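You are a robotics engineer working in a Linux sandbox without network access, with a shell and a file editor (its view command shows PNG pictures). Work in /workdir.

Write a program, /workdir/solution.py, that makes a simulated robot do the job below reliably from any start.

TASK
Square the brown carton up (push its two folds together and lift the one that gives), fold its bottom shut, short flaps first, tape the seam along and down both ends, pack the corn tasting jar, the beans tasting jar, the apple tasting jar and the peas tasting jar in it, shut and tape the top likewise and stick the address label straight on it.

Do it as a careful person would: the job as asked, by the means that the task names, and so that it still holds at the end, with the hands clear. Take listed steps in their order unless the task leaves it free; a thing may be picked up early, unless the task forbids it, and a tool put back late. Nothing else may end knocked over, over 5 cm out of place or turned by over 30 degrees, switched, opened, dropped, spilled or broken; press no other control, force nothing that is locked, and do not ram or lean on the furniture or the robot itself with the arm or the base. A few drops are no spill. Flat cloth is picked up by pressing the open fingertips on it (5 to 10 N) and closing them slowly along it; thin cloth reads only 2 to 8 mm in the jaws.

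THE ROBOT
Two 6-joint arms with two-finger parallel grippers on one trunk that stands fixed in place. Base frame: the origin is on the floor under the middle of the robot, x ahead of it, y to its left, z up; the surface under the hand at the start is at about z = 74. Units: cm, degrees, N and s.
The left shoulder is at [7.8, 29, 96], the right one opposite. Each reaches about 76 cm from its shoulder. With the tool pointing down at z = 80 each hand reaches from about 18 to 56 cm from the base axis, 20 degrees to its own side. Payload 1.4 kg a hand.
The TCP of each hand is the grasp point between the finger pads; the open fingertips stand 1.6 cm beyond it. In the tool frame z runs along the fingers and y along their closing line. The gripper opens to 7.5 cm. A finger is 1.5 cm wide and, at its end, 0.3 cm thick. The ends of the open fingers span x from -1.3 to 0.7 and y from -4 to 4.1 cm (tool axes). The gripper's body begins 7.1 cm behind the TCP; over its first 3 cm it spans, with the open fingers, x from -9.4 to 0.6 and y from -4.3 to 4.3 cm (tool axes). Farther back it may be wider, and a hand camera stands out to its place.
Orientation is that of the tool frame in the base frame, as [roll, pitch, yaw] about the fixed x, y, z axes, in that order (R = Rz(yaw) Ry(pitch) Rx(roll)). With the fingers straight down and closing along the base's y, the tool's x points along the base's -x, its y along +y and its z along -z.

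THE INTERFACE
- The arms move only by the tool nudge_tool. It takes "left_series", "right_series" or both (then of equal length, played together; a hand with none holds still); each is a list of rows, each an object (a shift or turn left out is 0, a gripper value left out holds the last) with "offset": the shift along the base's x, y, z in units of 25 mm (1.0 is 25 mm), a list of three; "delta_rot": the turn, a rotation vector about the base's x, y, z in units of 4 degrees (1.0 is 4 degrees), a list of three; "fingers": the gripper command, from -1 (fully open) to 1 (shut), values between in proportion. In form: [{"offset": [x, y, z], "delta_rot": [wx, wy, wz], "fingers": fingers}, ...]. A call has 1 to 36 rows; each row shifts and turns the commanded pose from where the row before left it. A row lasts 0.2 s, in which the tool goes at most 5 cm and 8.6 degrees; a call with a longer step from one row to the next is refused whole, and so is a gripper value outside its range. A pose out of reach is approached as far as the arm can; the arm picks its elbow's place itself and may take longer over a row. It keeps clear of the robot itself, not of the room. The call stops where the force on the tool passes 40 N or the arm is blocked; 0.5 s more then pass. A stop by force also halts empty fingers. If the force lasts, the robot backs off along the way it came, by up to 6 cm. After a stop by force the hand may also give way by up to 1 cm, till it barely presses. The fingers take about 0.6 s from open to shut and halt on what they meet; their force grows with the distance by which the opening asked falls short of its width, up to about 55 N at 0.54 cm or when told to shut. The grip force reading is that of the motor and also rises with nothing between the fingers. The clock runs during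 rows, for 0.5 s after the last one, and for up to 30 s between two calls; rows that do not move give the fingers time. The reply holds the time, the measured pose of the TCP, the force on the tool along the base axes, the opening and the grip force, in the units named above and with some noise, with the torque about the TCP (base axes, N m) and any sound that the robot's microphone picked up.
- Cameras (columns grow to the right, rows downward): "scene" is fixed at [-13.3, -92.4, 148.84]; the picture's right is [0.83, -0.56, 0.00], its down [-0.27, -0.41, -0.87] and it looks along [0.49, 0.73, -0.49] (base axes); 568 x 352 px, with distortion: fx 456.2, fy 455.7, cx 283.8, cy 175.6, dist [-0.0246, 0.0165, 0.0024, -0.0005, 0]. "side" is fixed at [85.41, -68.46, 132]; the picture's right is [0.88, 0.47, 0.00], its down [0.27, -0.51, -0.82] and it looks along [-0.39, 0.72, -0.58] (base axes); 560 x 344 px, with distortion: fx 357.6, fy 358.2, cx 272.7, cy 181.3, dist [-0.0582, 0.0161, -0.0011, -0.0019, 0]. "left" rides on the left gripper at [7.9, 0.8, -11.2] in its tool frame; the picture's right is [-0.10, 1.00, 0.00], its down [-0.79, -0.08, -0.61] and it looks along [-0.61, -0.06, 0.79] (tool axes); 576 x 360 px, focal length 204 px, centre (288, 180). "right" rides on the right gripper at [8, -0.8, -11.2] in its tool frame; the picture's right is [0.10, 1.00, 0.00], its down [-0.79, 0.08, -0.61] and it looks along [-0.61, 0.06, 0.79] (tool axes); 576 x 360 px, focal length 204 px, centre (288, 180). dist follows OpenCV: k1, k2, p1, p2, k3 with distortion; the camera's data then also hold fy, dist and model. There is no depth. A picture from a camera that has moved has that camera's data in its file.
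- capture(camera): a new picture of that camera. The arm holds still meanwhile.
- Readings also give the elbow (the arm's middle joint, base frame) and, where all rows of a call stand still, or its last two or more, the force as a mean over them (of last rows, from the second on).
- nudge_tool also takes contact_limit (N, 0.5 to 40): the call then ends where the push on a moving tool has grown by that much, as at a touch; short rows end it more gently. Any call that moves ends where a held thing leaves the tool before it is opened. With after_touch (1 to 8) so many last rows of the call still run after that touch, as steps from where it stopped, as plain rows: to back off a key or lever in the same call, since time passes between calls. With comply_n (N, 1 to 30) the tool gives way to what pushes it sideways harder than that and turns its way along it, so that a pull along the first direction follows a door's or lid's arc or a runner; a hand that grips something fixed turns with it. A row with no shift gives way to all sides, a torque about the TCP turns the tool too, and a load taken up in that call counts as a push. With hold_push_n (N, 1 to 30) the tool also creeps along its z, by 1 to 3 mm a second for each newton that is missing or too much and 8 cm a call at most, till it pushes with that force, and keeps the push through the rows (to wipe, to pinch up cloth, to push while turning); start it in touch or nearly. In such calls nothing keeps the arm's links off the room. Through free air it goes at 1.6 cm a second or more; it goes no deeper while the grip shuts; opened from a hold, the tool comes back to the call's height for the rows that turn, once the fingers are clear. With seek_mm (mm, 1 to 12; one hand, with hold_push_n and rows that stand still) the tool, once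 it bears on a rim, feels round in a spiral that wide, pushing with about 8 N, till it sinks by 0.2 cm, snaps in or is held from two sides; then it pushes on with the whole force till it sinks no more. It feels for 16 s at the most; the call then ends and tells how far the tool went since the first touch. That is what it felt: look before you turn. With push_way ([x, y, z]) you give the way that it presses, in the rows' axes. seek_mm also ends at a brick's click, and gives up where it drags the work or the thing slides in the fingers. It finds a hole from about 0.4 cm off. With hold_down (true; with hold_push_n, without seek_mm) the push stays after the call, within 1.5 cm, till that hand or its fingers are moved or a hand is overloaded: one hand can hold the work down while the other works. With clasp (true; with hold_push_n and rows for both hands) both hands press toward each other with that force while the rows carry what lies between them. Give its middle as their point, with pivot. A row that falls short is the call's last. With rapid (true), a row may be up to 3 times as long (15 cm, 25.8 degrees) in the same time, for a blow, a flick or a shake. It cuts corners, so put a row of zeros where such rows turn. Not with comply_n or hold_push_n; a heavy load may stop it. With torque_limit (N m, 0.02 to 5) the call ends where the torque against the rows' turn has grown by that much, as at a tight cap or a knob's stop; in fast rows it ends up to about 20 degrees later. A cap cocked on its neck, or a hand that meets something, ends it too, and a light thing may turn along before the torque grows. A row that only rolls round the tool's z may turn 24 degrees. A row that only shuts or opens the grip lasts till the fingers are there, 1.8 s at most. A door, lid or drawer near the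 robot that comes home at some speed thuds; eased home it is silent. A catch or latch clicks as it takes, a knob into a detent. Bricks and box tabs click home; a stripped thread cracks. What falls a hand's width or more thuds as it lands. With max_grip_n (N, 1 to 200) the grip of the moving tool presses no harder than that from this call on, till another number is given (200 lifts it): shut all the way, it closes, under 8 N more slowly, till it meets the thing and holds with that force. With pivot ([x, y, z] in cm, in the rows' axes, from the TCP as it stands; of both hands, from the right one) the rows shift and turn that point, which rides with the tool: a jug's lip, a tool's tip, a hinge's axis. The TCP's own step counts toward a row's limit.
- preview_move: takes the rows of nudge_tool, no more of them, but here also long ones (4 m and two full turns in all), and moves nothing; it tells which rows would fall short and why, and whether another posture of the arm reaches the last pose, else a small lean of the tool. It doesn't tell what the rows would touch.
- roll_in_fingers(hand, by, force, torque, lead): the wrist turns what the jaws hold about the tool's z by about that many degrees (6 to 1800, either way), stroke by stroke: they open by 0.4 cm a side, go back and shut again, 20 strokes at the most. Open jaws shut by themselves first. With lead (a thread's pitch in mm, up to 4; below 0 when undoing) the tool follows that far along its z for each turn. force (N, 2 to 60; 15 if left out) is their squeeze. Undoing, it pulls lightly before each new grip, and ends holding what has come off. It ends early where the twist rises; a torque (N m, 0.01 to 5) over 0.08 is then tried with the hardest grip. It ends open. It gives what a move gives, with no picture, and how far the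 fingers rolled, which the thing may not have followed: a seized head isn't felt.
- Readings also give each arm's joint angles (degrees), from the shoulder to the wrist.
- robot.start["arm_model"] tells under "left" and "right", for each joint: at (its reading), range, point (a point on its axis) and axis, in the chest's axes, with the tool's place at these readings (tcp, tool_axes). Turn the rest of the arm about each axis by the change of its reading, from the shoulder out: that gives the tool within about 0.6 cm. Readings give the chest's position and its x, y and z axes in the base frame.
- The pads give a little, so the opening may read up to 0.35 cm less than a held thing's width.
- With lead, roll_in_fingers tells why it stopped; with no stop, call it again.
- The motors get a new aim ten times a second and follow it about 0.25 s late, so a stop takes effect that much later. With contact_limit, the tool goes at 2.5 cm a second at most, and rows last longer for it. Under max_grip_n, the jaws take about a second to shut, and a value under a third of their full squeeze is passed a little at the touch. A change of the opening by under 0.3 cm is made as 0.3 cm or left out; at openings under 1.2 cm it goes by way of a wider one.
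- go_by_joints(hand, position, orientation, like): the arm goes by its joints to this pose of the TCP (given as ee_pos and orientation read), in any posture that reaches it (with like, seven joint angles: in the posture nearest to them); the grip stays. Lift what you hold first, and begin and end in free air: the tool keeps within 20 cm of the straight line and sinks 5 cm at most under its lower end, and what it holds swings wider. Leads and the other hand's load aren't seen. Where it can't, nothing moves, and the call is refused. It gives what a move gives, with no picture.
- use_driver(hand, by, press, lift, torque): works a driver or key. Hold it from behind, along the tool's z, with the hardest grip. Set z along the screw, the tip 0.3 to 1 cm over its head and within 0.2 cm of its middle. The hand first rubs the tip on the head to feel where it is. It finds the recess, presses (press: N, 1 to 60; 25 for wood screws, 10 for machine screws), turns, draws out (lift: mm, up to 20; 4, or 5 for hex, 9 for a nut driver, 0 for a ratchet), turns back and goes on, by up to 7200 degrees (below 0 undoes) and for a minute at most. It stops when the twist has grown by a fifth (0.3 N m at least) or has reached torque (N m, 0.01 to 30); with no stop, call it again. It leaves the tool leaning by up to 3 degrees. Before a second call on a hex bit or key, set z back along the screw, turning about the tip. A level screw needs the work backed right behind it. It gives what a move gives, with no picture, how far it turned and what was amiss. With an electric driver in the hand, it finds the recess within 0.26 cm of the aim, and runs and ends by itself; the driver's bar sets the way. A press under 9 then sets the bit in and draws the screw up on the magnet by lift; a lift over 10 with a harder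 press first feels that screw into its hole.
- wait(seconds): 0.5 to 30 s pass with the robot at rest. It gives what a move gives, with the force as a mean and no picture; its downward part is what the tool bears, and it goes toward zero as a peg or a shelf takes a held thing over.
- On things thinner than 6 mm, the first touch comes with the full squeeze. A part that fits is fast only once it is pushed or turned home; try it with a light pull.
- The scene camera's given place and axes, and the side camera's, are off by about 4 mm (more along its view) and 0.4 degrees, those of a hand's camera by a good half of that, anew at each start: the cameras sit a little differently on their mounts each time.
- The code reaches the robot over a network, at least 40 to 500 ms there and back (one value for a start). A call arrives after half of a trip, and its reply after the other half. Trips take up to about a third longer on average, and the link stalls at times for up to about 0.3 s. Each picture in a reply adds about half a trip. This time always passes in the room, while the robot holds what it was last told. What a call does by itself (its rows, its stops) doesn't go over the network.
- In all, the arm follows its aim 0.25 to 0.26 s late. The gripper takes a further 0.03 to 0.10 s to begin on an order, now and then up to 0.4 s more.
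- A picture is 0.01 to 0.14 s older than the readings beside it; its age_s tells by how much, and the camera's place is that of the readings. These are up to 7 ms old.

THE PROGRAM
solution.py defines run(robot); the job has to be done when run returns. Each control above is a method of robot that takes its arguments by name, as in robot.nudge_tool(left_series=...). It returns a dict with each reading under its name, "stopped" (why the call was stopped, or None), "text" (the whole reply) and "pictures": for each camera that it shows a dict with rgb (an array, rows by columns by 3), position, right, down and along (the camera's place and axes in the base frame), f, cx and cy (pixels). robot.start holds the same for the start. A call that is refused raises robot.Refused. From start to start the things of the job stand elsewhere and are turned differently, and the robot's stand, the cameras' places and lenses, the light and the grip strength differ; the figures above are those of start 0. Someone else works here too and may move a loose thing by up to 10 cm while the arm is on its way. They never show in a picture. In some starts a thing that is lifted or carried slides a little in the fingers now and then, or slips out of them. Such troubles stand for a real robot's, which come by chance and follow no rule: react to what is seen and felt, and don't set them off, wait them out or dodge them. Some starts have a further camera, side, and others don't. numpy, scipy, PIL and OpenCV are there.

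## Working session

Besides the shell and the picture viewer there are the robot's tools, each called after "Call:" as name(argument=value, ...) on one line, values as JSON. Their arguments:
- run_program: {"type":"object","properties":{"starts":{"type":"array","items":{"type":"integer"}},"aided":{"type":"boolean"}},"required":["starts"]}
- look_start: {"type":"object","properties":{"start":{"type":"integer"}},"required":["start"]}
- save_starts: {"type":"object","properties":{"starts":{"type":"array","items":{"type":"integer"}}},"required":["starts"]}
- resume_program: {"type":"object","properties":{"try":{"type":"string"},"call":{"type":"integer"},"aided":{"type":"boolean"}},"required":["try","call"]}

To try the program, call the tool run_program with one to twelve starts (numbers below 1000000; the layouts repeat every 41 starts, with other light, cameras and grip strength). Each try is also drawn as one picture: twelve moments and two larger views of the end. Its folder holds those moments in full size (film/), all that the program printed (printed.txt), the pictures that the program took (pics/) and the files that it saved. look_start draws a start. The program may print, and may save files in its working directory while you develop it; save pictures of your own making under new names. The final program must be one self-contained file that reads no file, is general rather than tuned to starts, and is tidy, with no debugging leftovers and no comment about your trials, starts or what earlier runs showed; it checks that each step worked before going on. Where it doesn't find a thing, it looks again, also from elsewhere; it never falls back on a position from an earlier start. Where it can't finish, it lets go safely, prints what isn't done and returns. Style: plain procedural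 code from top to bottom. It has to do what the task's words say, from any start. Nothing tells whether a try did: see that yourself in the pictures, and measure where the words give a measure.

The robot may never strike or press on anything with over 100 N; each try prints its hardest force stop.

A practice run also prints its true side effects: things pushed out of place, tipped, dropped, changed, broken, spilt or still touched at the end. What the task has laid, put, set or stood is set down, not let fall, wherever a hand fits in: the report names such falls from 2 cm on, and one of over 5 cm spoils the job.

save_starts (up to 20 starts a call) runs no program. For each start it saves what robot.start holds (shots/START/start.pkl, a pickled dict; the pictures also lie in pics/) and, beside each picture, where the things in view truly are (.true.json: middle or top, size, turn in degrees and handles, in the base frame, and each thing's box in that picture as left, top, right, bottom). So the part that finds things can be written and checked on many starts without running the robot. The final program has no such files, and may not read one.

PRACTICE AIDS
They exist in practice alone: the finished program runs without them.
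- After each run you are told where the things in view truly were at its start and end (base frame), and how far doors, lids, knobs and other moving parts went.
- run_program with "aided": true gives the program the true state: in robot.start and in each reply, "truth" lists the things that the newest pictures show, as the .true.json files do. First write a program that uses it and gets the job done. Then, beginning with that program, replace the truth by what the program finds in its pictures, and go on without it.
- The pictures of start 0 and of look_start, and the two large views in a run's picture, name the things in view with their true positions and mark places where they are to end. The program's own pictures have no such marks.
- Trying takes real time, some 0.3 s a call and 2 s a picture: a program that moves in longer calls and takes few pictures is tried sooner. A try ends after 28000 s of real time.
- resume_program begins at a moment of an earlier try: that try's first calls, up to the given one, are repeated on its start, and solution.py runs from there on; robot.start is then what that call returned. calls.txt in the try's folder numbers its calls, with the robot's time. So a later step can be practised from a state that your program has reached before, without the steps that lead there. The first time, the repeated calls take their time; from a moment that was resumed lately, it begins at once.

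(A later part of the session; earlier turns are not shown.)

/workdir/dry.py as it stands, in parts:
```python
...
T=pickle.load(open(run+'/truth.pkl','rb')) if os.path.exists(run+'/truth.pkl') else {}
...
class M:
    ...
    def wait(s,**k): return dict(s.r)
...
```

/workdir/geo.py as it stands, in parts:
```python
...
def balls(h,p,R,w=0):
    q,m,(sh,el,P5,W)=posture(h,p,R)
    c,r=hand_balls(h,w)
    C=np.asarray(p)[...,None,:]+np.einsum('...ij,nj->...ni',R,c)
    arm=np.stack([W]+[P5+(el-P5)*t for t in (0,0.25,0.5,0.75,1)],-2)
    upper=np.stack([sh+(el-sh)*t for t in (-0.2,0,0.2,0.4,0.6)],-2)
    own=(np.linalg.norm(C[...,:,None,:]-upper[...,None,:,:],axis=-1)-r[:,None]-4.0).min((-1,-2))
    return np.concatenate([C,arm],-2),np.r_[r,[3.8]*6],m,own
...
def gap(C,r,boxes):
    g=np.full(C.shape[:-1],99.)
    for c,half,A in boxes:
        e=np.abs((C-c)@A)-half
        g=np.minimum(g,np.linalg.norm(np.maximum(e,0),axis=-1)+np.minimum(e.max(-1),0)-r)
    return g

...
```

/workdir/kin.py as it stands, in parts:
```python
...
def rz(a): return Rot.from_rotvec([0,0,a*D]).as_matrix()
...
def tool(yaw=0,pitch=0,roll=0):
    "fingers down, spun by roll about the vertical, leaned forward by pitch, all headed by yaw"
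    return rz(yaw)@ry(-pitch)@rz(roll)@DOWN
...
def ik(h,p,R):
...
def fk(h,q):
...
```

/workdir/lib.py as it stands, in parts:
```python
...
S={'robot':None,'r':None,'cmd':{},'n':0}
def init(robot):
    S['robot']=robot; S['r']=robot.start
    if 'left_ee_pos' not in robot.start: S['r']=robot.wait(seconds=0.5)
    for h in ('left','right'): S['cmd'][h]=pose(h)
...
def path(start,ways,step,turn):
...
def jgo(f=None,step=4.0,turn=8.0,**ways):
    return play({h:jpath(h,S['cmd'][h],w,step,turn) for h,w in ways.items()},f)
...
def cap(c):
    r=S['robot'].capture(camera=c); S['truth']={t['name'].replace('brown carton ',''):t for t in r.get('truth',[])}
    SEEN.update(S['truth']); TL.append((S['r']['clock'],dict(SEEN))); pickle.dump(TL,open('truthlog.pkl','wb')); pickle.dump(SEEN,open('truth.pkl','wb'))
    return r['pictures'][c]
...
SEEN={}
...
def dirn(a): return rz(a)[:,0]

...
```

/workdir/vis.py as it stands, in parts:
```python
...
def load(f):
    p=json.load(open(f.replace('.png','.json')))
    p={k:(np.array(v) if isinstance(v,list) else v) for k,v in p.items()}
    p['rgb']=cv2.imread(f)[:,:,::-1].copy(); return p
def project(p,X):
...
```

View /workdir/tmp/m.png

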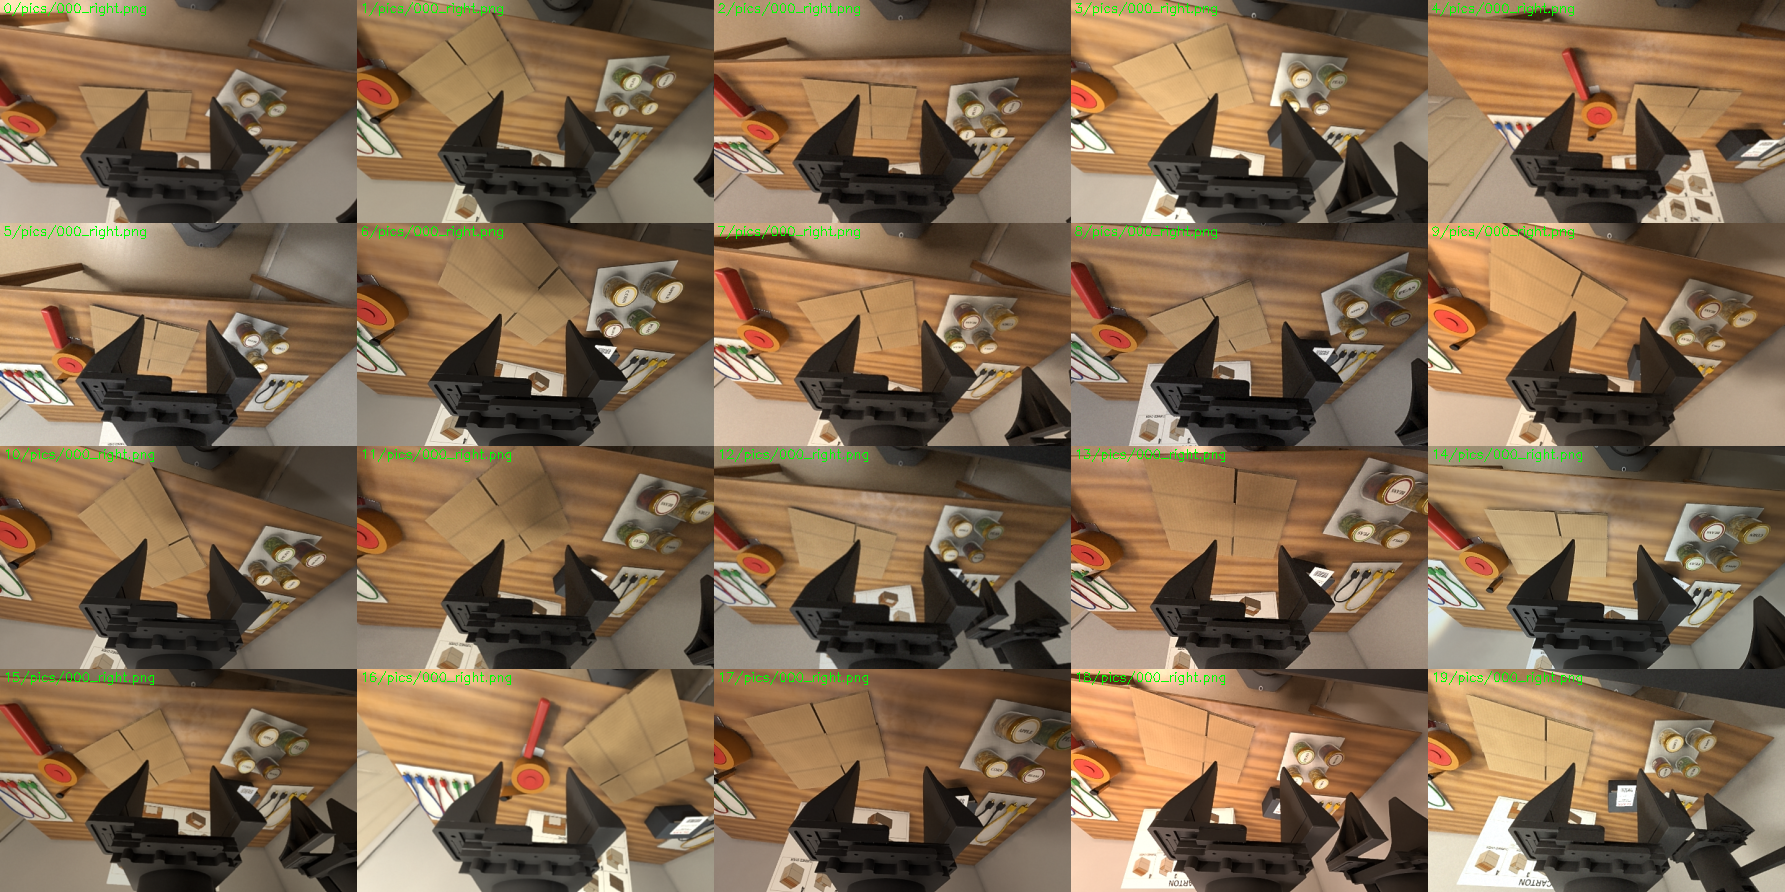

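```bash
cd /workdir; cat > solution.py <<'EOF'
import sys; sys.path.insert(0,'/workdir')
from lib import *
import geo, time
def run(robot):
    t0=time.time(); init(robot); rng=np.random.default_rng(1); out=[]
    out.append(('scene',cap('scene'),None)); T=dict(SEEN)
    i=T['inside']; ex=dirn(i['yaw']); C=np.array([*i['top'][:2],74])+4*dirn(i['yaw']+90)+6.75*ex
    park={'left':([29,43,98],tool(30,15)),'right':([29,-43,98],tool(-30,15))}
    jgo(left=[park['left']],right=[park['right']])
    for h in ('left','right'):
        q0=ik(h,*S['cmd'][h])[0]; n=0
        while n<18:
            q=rng.uniform([0,-10,40,-40,45,-110],[75,70,130,87,135,110]); p,R=fk(h,q)[:2]
            if not(87<p[2]<104 and 22<p[0]<52 and abs(p[1])<32): continue
            d=R.T@(C-p)-[7.9,0,-11.2]; z=d@[-0.61,0,0.79]
            if not(20<np.linalg.norm(d)<48 and abs(d[1])<0.7*z and -0.62*z<d@[-0.79,0,-0.61]<-0.1*z): continue
            P=[fk(h,q0+(q-q0)*t)[:2] for t in np.linspace(0,1,12)]
            B,r,m,own=geo.balls(h,np.array([x[0] for x in P]),np.array([x[1] for x in P]),7.5)
            o='left' if h=='right' else 'right'; Bo,ro,_,_=geo.balls(o,np.array(park[o][0],float),park[o][1],7.5)
            if m.min()<2 or own.min()<3 or (B[...,2]-r).min()<84.5 or geo.gap(B,r,geo.BODY).min()<2 or (np.linalg.norm(B[:,:,None]-Bo,axis=-1)-r[:,None]-ro).min()<3: continue
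            jgo(**{h:[(p,R)]}); S['r']=robot.wait(seconds=0.5); q0=q; n+=1
            out.append((h,cap(h),{k:v for k,v in S['r'].items() if k not in('pictures','text','truth')},(p,R),S['truth']))
        jgo(**{h:[park[h]]})
    out.append(('scene',cap('scene'),None))
    pickle.dump((out,dict(SEEN),robot.start['arm_model']),open('cal.pkl','wb')); print('real',t0,time.time()-t0,S['r']['clock'])
EOF
time python dry.py 015 0
```

```text
dry: ok
real	0m0.622s
user	0m0.727s
sys	0m0.052s
```

Call:
run_program(starts=[13,3,9], aided=true)

```text
start 13: the program ran to its end; ended at 168 s after 113 calls; force stops 0; side effects: none; picture: runs/066_start13/film.png
truly, at the start (base frame, cm): brown carton middle [32.4, 1.0, 74.2], turned -92.0 degrees; corn tasting jar middle [22.3, 36.4, 77.9], turned -96.0 degrees; brown carton inside top [28.4, 1.1, 81.1], turned -92.0 degrees; beans tasting jar middle [21.3, 27.4, 77.9], turned -96.0 degrees; apple tasting jar middle [30.9, 35.4, 77.9], turned -96.0 degrees; peas tasting jar middle [29.9, 26.5, 77.9], turned -96.0 degrees; address label middle [45.7, 21.6, 81.5], turned -101.0 degrees; brown carton left bottom flap middle [24.9, 4.0, 74.8], turned to 0.0 degrees (shut 90.0, open 0.0); brown carton left wall middle [32.5, 3.7, 74.8], turned to 2.0 degrees (shut 90.0, open 0.0); brown carton front bottom flap middle [24.4, 1.3, 74.2], turned to 0.0 degrees (shut 90.0, open 0.0); brown carton left top flap middle [40.1, 3.4, 74.8], turned to 0.0 degrees (shut 90.0, open 0.0); brown carton back bottom flap middle [23.9, -12.2, 75.0], turned to 0.0 degrees (shut 90.0, open 0.0); brown carton back wall middle [31.9, -12.5, 75.0], turned to 178.0 degrees (shut 90.0, open 0.0); brown carton front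 top flap middle [40.4, 0.7, 74.2], turned to 0.0 degrees (shut 90.0, open 0.0); tasting jar board middle [26.1, 31.4, 74.4], turned -96.0 degrees; brown carton back top flap middle [39.9, -12.8, 75.0], turned to 0.0 degrees (shut 90.0, open 0.0)
truly, at the end (base frame, cm): corn tasting jar middle [22.3, 36.4, 77.9], turned -96.0 degrees; brown carton inside top [28.4, 1.1, 81.1], turned -92.0 degrees; beans tasting jar middle [21.3, 27.4, 77.9], turned -96.0 degrees; apple tasting jar middle [30.9, 35.4, 77.9], turned -96.0 degrees; peas tasting jar middle [29.9, 26.5, 77.9], turned -96.0 degrees; address label middle [45.7, 21.6, 81.5], turned -101.0 degrees; red tape gun middle [40.4, -43.9, 76.9], turned -4.0 degrees; tasting jar board middle [26.1, 31.4, 74.4], turned -96.0 degrees; yellow hose plug middle [45.9, 46.3, 75.6], turned -8.0 degrees; black hose plug middle [46.2, 42.5, 75.6], turned 42.0 degrees; yellow hose plug middle [45.5, 50.1, 75.6], turned 19.0 degrees; black hose plug middle [46.6, 38.8, 75.6], turned -31.0 degrees; black hose middle [56.8, 41.7, 75.3]; label feeder middle [49.0, 21.0, 77.7], turned -101.0 degrees; brown carton right wall middle [31.8, -15.3, 74.4], turned to 2.0 degrees (shut 90.0, open 0.0); short hose board middle [57.4, 45.6, 74.4], turned -84.0 degrees
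truly, parts that move: brown carton left bottom flap turns from 90 (shut) to 0 (open) degrees: 0 at the start, 0 to 0 on the way, 0 at the end; brown carton left wall turns from 90 (shut) to 0 (open) degrees: 2 at the start, 2 to 2 on the way, 2 at the end; brown carton front bottom flap turns from 90 (shut) to 0 (open) degrees: 0 at the start, 0 to 0 on the way, 0 at the end; brown carton left top flap turns from 90 (shut) to 0 (open) degrees: 0 at the start, 0 to 0 on the way, 0 at the end; brown carton back bottom flap turns from 90 (shut) to 0 (open) degrees: 0 at the start, 0 to 0 on the way, 0 at the end; brown carton back wall turns from 90 (shut) to 0 (open) degrees: 178 at the start, 178 to 178 on the way, 178 at the end; brown carton front top flap turns from 90 (shut) to 0 (open) degrees: 0 at the start, 0 to 0 on the way, 0 at the end; brown carton back top flap turns from 90 (shut) to 0 (open) degrees: 0 at the start, 0 to 0 on the way, 0 at the end
real 1799011046.8245587 142.6530237197876 168.0

start 3: the program ran to its end; ended at 182 s after 113 calls; force stops 0; side effects: none; picture: runs/066_start3/film.png
truly, at the start (base frame, cm): brown carton middle [34.7, -16.3, 74.2], turned -67.0 degrees; corn tasting jar middle [38.3, 6.5, 77.9], turned 91.0 degrees; brown carton inside top [31.0, -17.9, 81.1], turned -67.0 degrees; beans tasting jar middle [38.1, 15.5, 77.9], turned 91.0 degrees; apple tasting jar middle [29.7, 6.4, 77.9], turned 91.0 degrees; peas tasting jar middle [29.5, 15.4, 77.9], turned 91.0 degrees; address label middle [49.4, 12.1, 81.5], turned -108.0 degrees; tasting jar board middle [33.9, 10.9, 74.4], turned 91.0 degrees; brown carton left bottom flap middle [26.6, -16.7, 74.8], turned to 0.0 degrees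 (shut 90.0, open 0.0); brown carton left wall middle [33.6, -13.8, 74.8], turned to 2.0 degrees (shut 90.0, open 0.0); brown carton front bottom flap middle [27.3, -19.4, 74.2], turned to 0.0 degrees (shut 90.0, open 0.0); brown carton left top flap middle [40.7, -10.9, 74.8], turned to 0.0 degrees (shut 90.0, open 0.0); brown carton front top flap middle [42.1, -13.3, 74.2], turned to 0.0 degrees (shut 90.0, open 0.0); label feeder middle [52.5, 11.1, 77.7], turned -108.0 degrees; brown carton back bottom flap middle [32.5, -31.9, 75.0], turned to 0.0 degrees (shut 90.0, open 0.0); brown carton back wall middle [39.9, -28.8, 75.0], turned to 178.0 degrees (shut 90.0, open 0.0)
truly, at the end (base frame, cm): brown carton middle [34.7, -16.3, 74.2], turned -67.0 degrees; corn tasting jar middle [38.3, 6.5, 77.9], turned 91.0 degrees; brown carton inside top [31.0, -17.9, 81.1], turned -67.0 degrees; beans tasting jar middle [38.1, 15.5, 77.9], turned 91.0 degrees; apple tasting jar middle [29.7, 6.4, 77.9], turned 91.0 degrees; peas tasting jar middle [29.5, 15.4, 77.9], turned 91.0 degrees; address label middle [49.4, 12.1, 81.5], turned -108.0 degrees; red tape gun middle [36.5, -51.0, 76.9], turned -8.0 degrees; brown carton right bottom flap middle [33.9, -34.3, 74.4], turned to -0.0 degrees (shut 90.0, open 0.0); brown carton back bottom flap middle [32.5, -31.9, 75.0], turned to 0.0 degrees (shut 90.0, open 0.0); brown carton right wall middle [41.0, -31.4, 74.4], turned to 2.0 degrees (shut 90.0, open 0.0); brown carton back wall middle [39.9, -28.8, 75.0], turned to 178.0 degrees (shut 90.0, open 0.0); brown carton front bottom flap middle [27.3, -19.4, 74.2], turned to 0.0 degrees (shut 90.0, open 0.0); brown carton right top flap middle [48.0, -28.4, 74.4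], turned to -0.0 degrees (shut 90.0, open 0.0); brown carton back top flap middle [47.3, -25.7, 75.0], turned to 0.0 degrees (shut 90.0, open 0.0); yellow hose plug middle [55.7, 42.0, 75.6], turned 9.0 degrees
truly, parts that move: brown carton left bottom flap turns from 90 (shut) to 0 (open) degrees: 0 at the start, 0 to 0 on the way, 0 at the end; brown carton left wall turns from 90 (shut) to 0 (open) degrees: 2 at the start, 2 to 2 on the way, 2 at the end; brown carton front bottom flap turns from 90 (shut) to 0 (open) degrees: 0 at the start, 0 to 0 on the way, 0 at the end; brown carton left top flap turns from 90 (shut) to 0 (open) degrees: 0 at the start, 0 to 0 on the way, 0 at the end; brown carton front top flap turns from 90 (shut) to 0 (open) degrees: 0 at the start, 0 to 0 on the way, 0 at the end; brown carton back bottom flap turns from 90 (shut) to 0 (open) degrees: 0 at the start, 0 to 0 on the way, 0 at the end; brown carton back wall turns from 90 (shut) to 0 (open) degrees: 178 at the start, 178 to 178 on the way, 178 at the end; brown carton right bottom flap turns from 90 (shut) to 0 (open) degrees: -0 at the start, -0 to -0 on the way, -0 at the end
real 1799011046.8460083 155.8300063610077 182.0

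start 9: the program ran to its end; ended at 177 s after 113 calls; force stops 0; side effects: none; picture: runs/066_start9/film.png
truly, at the start (base frame, cm): corn tasting jar middle [33.4, 30.4, 77.9], turned -100.0 degrees; brown carton inside top [35.9, -7.3, 81.1], turned -117.0 degrees; beans tasting jar middle [31.9, 21.5, 77.9], turned -100.0 degrees; apple tasting jar middle [41.9, 28.9, 77.9], turned -100.0 degrees; peas tasting jar middle [40.4, 20.1, 77.9], turned -100.0 degrees; address label middle [51.4, 14.8, 81.5], turned -93.0 degrees; brown carton left bottom flap middle [33.9, -3.1, 74.8], turned to 0.0 degrees (shut 90.0, open 0.0); brown carton front bottom flap middle [32.3, -5.4, 74.2], turned to 0.0 degrees (shut 90.0, open 0.0); brown carton left wall middle [40.7, -6.6, 74.8], turned to 2.0 degrees (shut 90.0, open 0.0); brown carton back bottom flap middle [26.1, -17.4, 75.0], turned to 0.0 degrees (shut 90.0, open 0.0); brown carton right bottom flap middle [25.2, -20.1, 74.4], turned to -0.0 degrees (shut 90.0, open 0.0); brown carton back wall middle [33.3, -21.1, 75.0], turned to 178.0 degrees (shut 90.0, open 0.0); tasting jar board middle [36.9, 25.2, 74.4], turned -100.0 degrees; brown carton left top flap middle [47.4, -10.1, 74.8], turned to 0.0 degrees (shut 90.0, open 0.0); brown carton front top flap middle [46.5, -12.7, 74.2], turned to 0.0 degrees (shut 90.0, open 0.0); brown carton right wall middle [32.0, -23.6, 74.4], turned to 2.0 degrees (shut 90.0, open 0.0)
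truly, at the end (base frame, cm): corn tasting jar middle [33.4, 30.4, 77.9], turned -100.0 degrees; brown carton inside top [35.9, -7.3, 81.1], turned -117.0 degrees; beans tasting jar middle [31.9, 21.5, 77.9], turned -100.0 degrees; apple tasting jar middle [41.9, 28.9, 77.9], turned -100.0 degrees; peas tasting jar middle [40.4, 20.1, 77.9], turned -100.0 degrees; address label middle [51.4, 14.8, 81.5], turned -93.0 degrees; red tape gun middle [37.7, -43.5, 76.9], turned -2.0 degrees; brown carton right top flap middle [38.8, -27.0, 74.4], turned to -0.0 degrees (shut 90.0, open 0.0); brown carton right wall middle [32.0, -23.6, 74.4], turned to 2.0 degrees (shut 90.0, open 0.0); tasting jar board middle [36.9, 25.2, 74.4], turned -100.0 degrees; brown carton back top flap middle [40.4, -24.7, 75.0], turned to 0.0 degrees (shut 90.0, open 0.0); brown carton back wall middle [33.3, -21.1, 75.0], turned to 178.0 degrees (shut 90.0, open 0.0); brown carton right bottom flap middle [25.2, -20.1, 74.4], turned to -0.0 degrees (shut 90.0, open 0.0); brown carton back bottom flap middle [26.1, -17.4, 75.0], turned to 0.0 degrees (shut 90.0, open 0.0); green hose plug middle [47.5, -65.1, 75.6], turned 8.0 degrees; yellow hose plug middle [58.2, 40.3, 75.6], turned 7.0 degrees
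truly, parts that move: brown carton left bottom flap turns from 90 (shut) to 0 (open) degrees: 0 at the start, 0 to 0 on the way, 0 at the end; brown carton front bottom flap turns from 90 (shut) to 0 (open) degrees: 0 at the start, 0 to 0 on the way, 0 at the end; brown carton left wall turns from 90 (shut) to 0 (open) degrees: 2 at the start, 2 to 2 on the way, 2 at the end; brown carton back bottom flap turns from 90 (shut) to 0 (open) degrees: 0 at the start, 0 to 0 on the way, 0 at the end; brown carton right bottom flap turns from 90 (shut) to 0 (open) degrees: -0 at the start, -0 to -0 on the way, -0 at the end; brown carton back wall turns from 90 (shut) to 0 (open) degrees: 178 at the start, 178 to 178 on the way, 178 at the end; brown carton left top flap turns from 90 (shut) to 0 (open) degrees: 0 at the start, 0 to 0 on the way, 0 at the end; brown carton front top flap turns from 90 (shut) to 0 (open) degrees: 0 at the start, 0 to 0 on the way, 0 at the end
real 1799011046.943485 146.87738490104675 177.1
```

```bash
cd /workdir; cat > tmp/c1.py <<'EOF'
import sys; sys.path.insert(0,'/workdir')
from lib import *; from vis import *
import itertools
out,SEEN,am=pickle.load(open('runs/066_start3/cal.pkl','rb'))
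print({k:v for k,v in out[1][1].items() if k!='rgb'})
ims=[]
for e in [out[i] for i in (2,5,21,26)]:
    p=e[1]; im=cv2.resize(p['rgb'][:,:,::-1].copy(),None,fx=1.4,fy=1.4)
    for n,t in e[4].items():
        if 'box' in t and 'size' in t and len(t['size'])==3 and 'yaw' in t and 'hose' not in n:
            X=np.array(t['centre'])+(np.array(list(itertools.product((-.5,.5),repeat=3)))*t['size'])@rz(t['yaw']).T
            u=project({k:np.array(v) if isinstance(v,list) else v for k,v in p.items()},X); print(n[:12],t['box'],np.r_[u.min(0),u.max(0)].round(1)) if e is out[2] else 0
            b=(np.array(t['box'])*1.4).astype(int); cv2.rectangle(im,tuple(b[:2]),tuple(b[2:]),(255,0,255),1)
    ims.append(im)
cv2.imwrite('tmp/m.png',np.vstack([np.hstack(ims[:2]),np.hstack(ims[2:])]))
EOF
python tmp/c1.py
```

```text
{'position': array([ 25.67,   3.27, 103.73]), 'right': array([ 0.86,  0.46, -0.24]), 'down': array([ 0.38, -0.24,  0.89]), 'along': array([ 0.35, -0.85, -0.38]), 'f': 204.5, 'cx': 288.0, 'cy': 180.0, 'age_s': 0.085}
```

View /workdir/tmp/m.png

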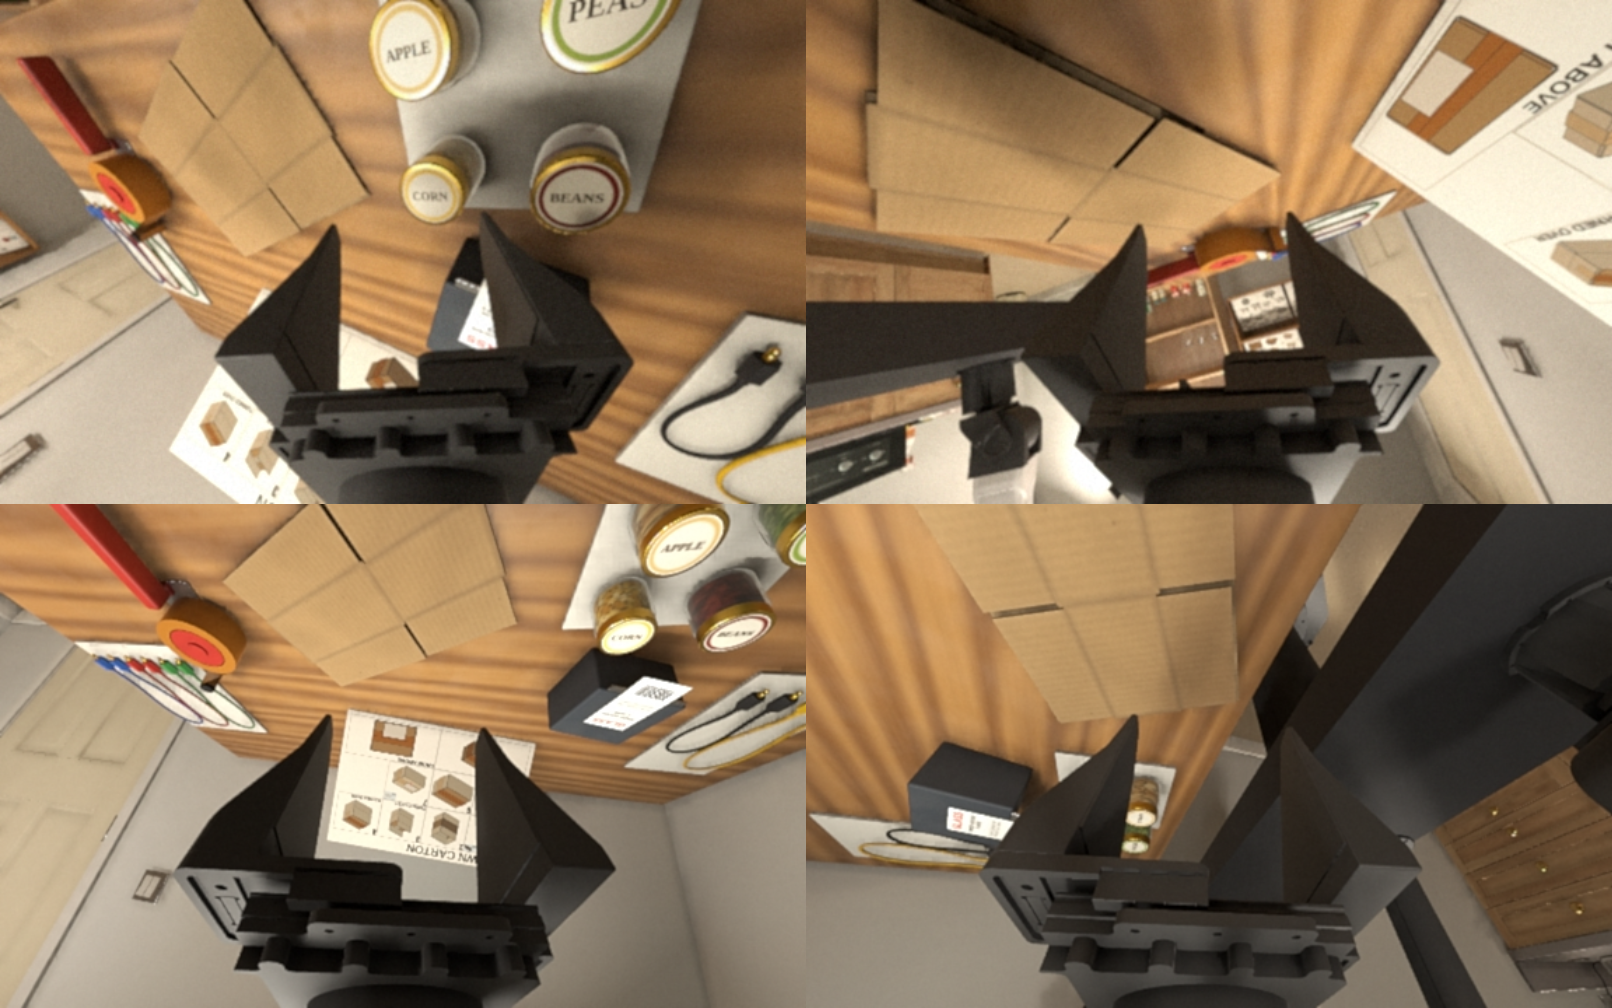

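```bash
cd /workdir; cat > tmp/c2.py <<'EOF'
import sys; sys.path.insert(0,'/workdir')
from lib import *; from vis import *
import glob
fs=['shots/14/pics/000_right.png','shots/16/pics/000_right.png','shots/8/pics/000_scene.png']+sorted(glob.glob('runs/065_start13/pics/*scene.png'))[:1]+sorted(glob.glob('runs/065_start13/pics/*right.png'))[-1:]
rows=[]
for f in fs:
    im=cv2.imread(f); im=cv2.resize(im,(520,325)); L=np.log(cv2.GaussianBlur(im.astype(np.float32),(0,0),1)+4)
    a=L[...,2]-L[...,1]; b=L[...,1]-L[...,0]
    cm=lambda x,lo,hi: cv2.applyColorMap(np.clip((x-lo)/(hi-lo)*255,0,255).astype(np.uint8),cv2.COLORMAP_TURBO)
    rows.append(np.hstack([im,cm(a,0,0.7),cm(b,0,0.9)]))
cv2.imwrite('tmp/m.png',np.vstack(rows))
EOF
python tmp/c2.py
```

```text
(no output)
```

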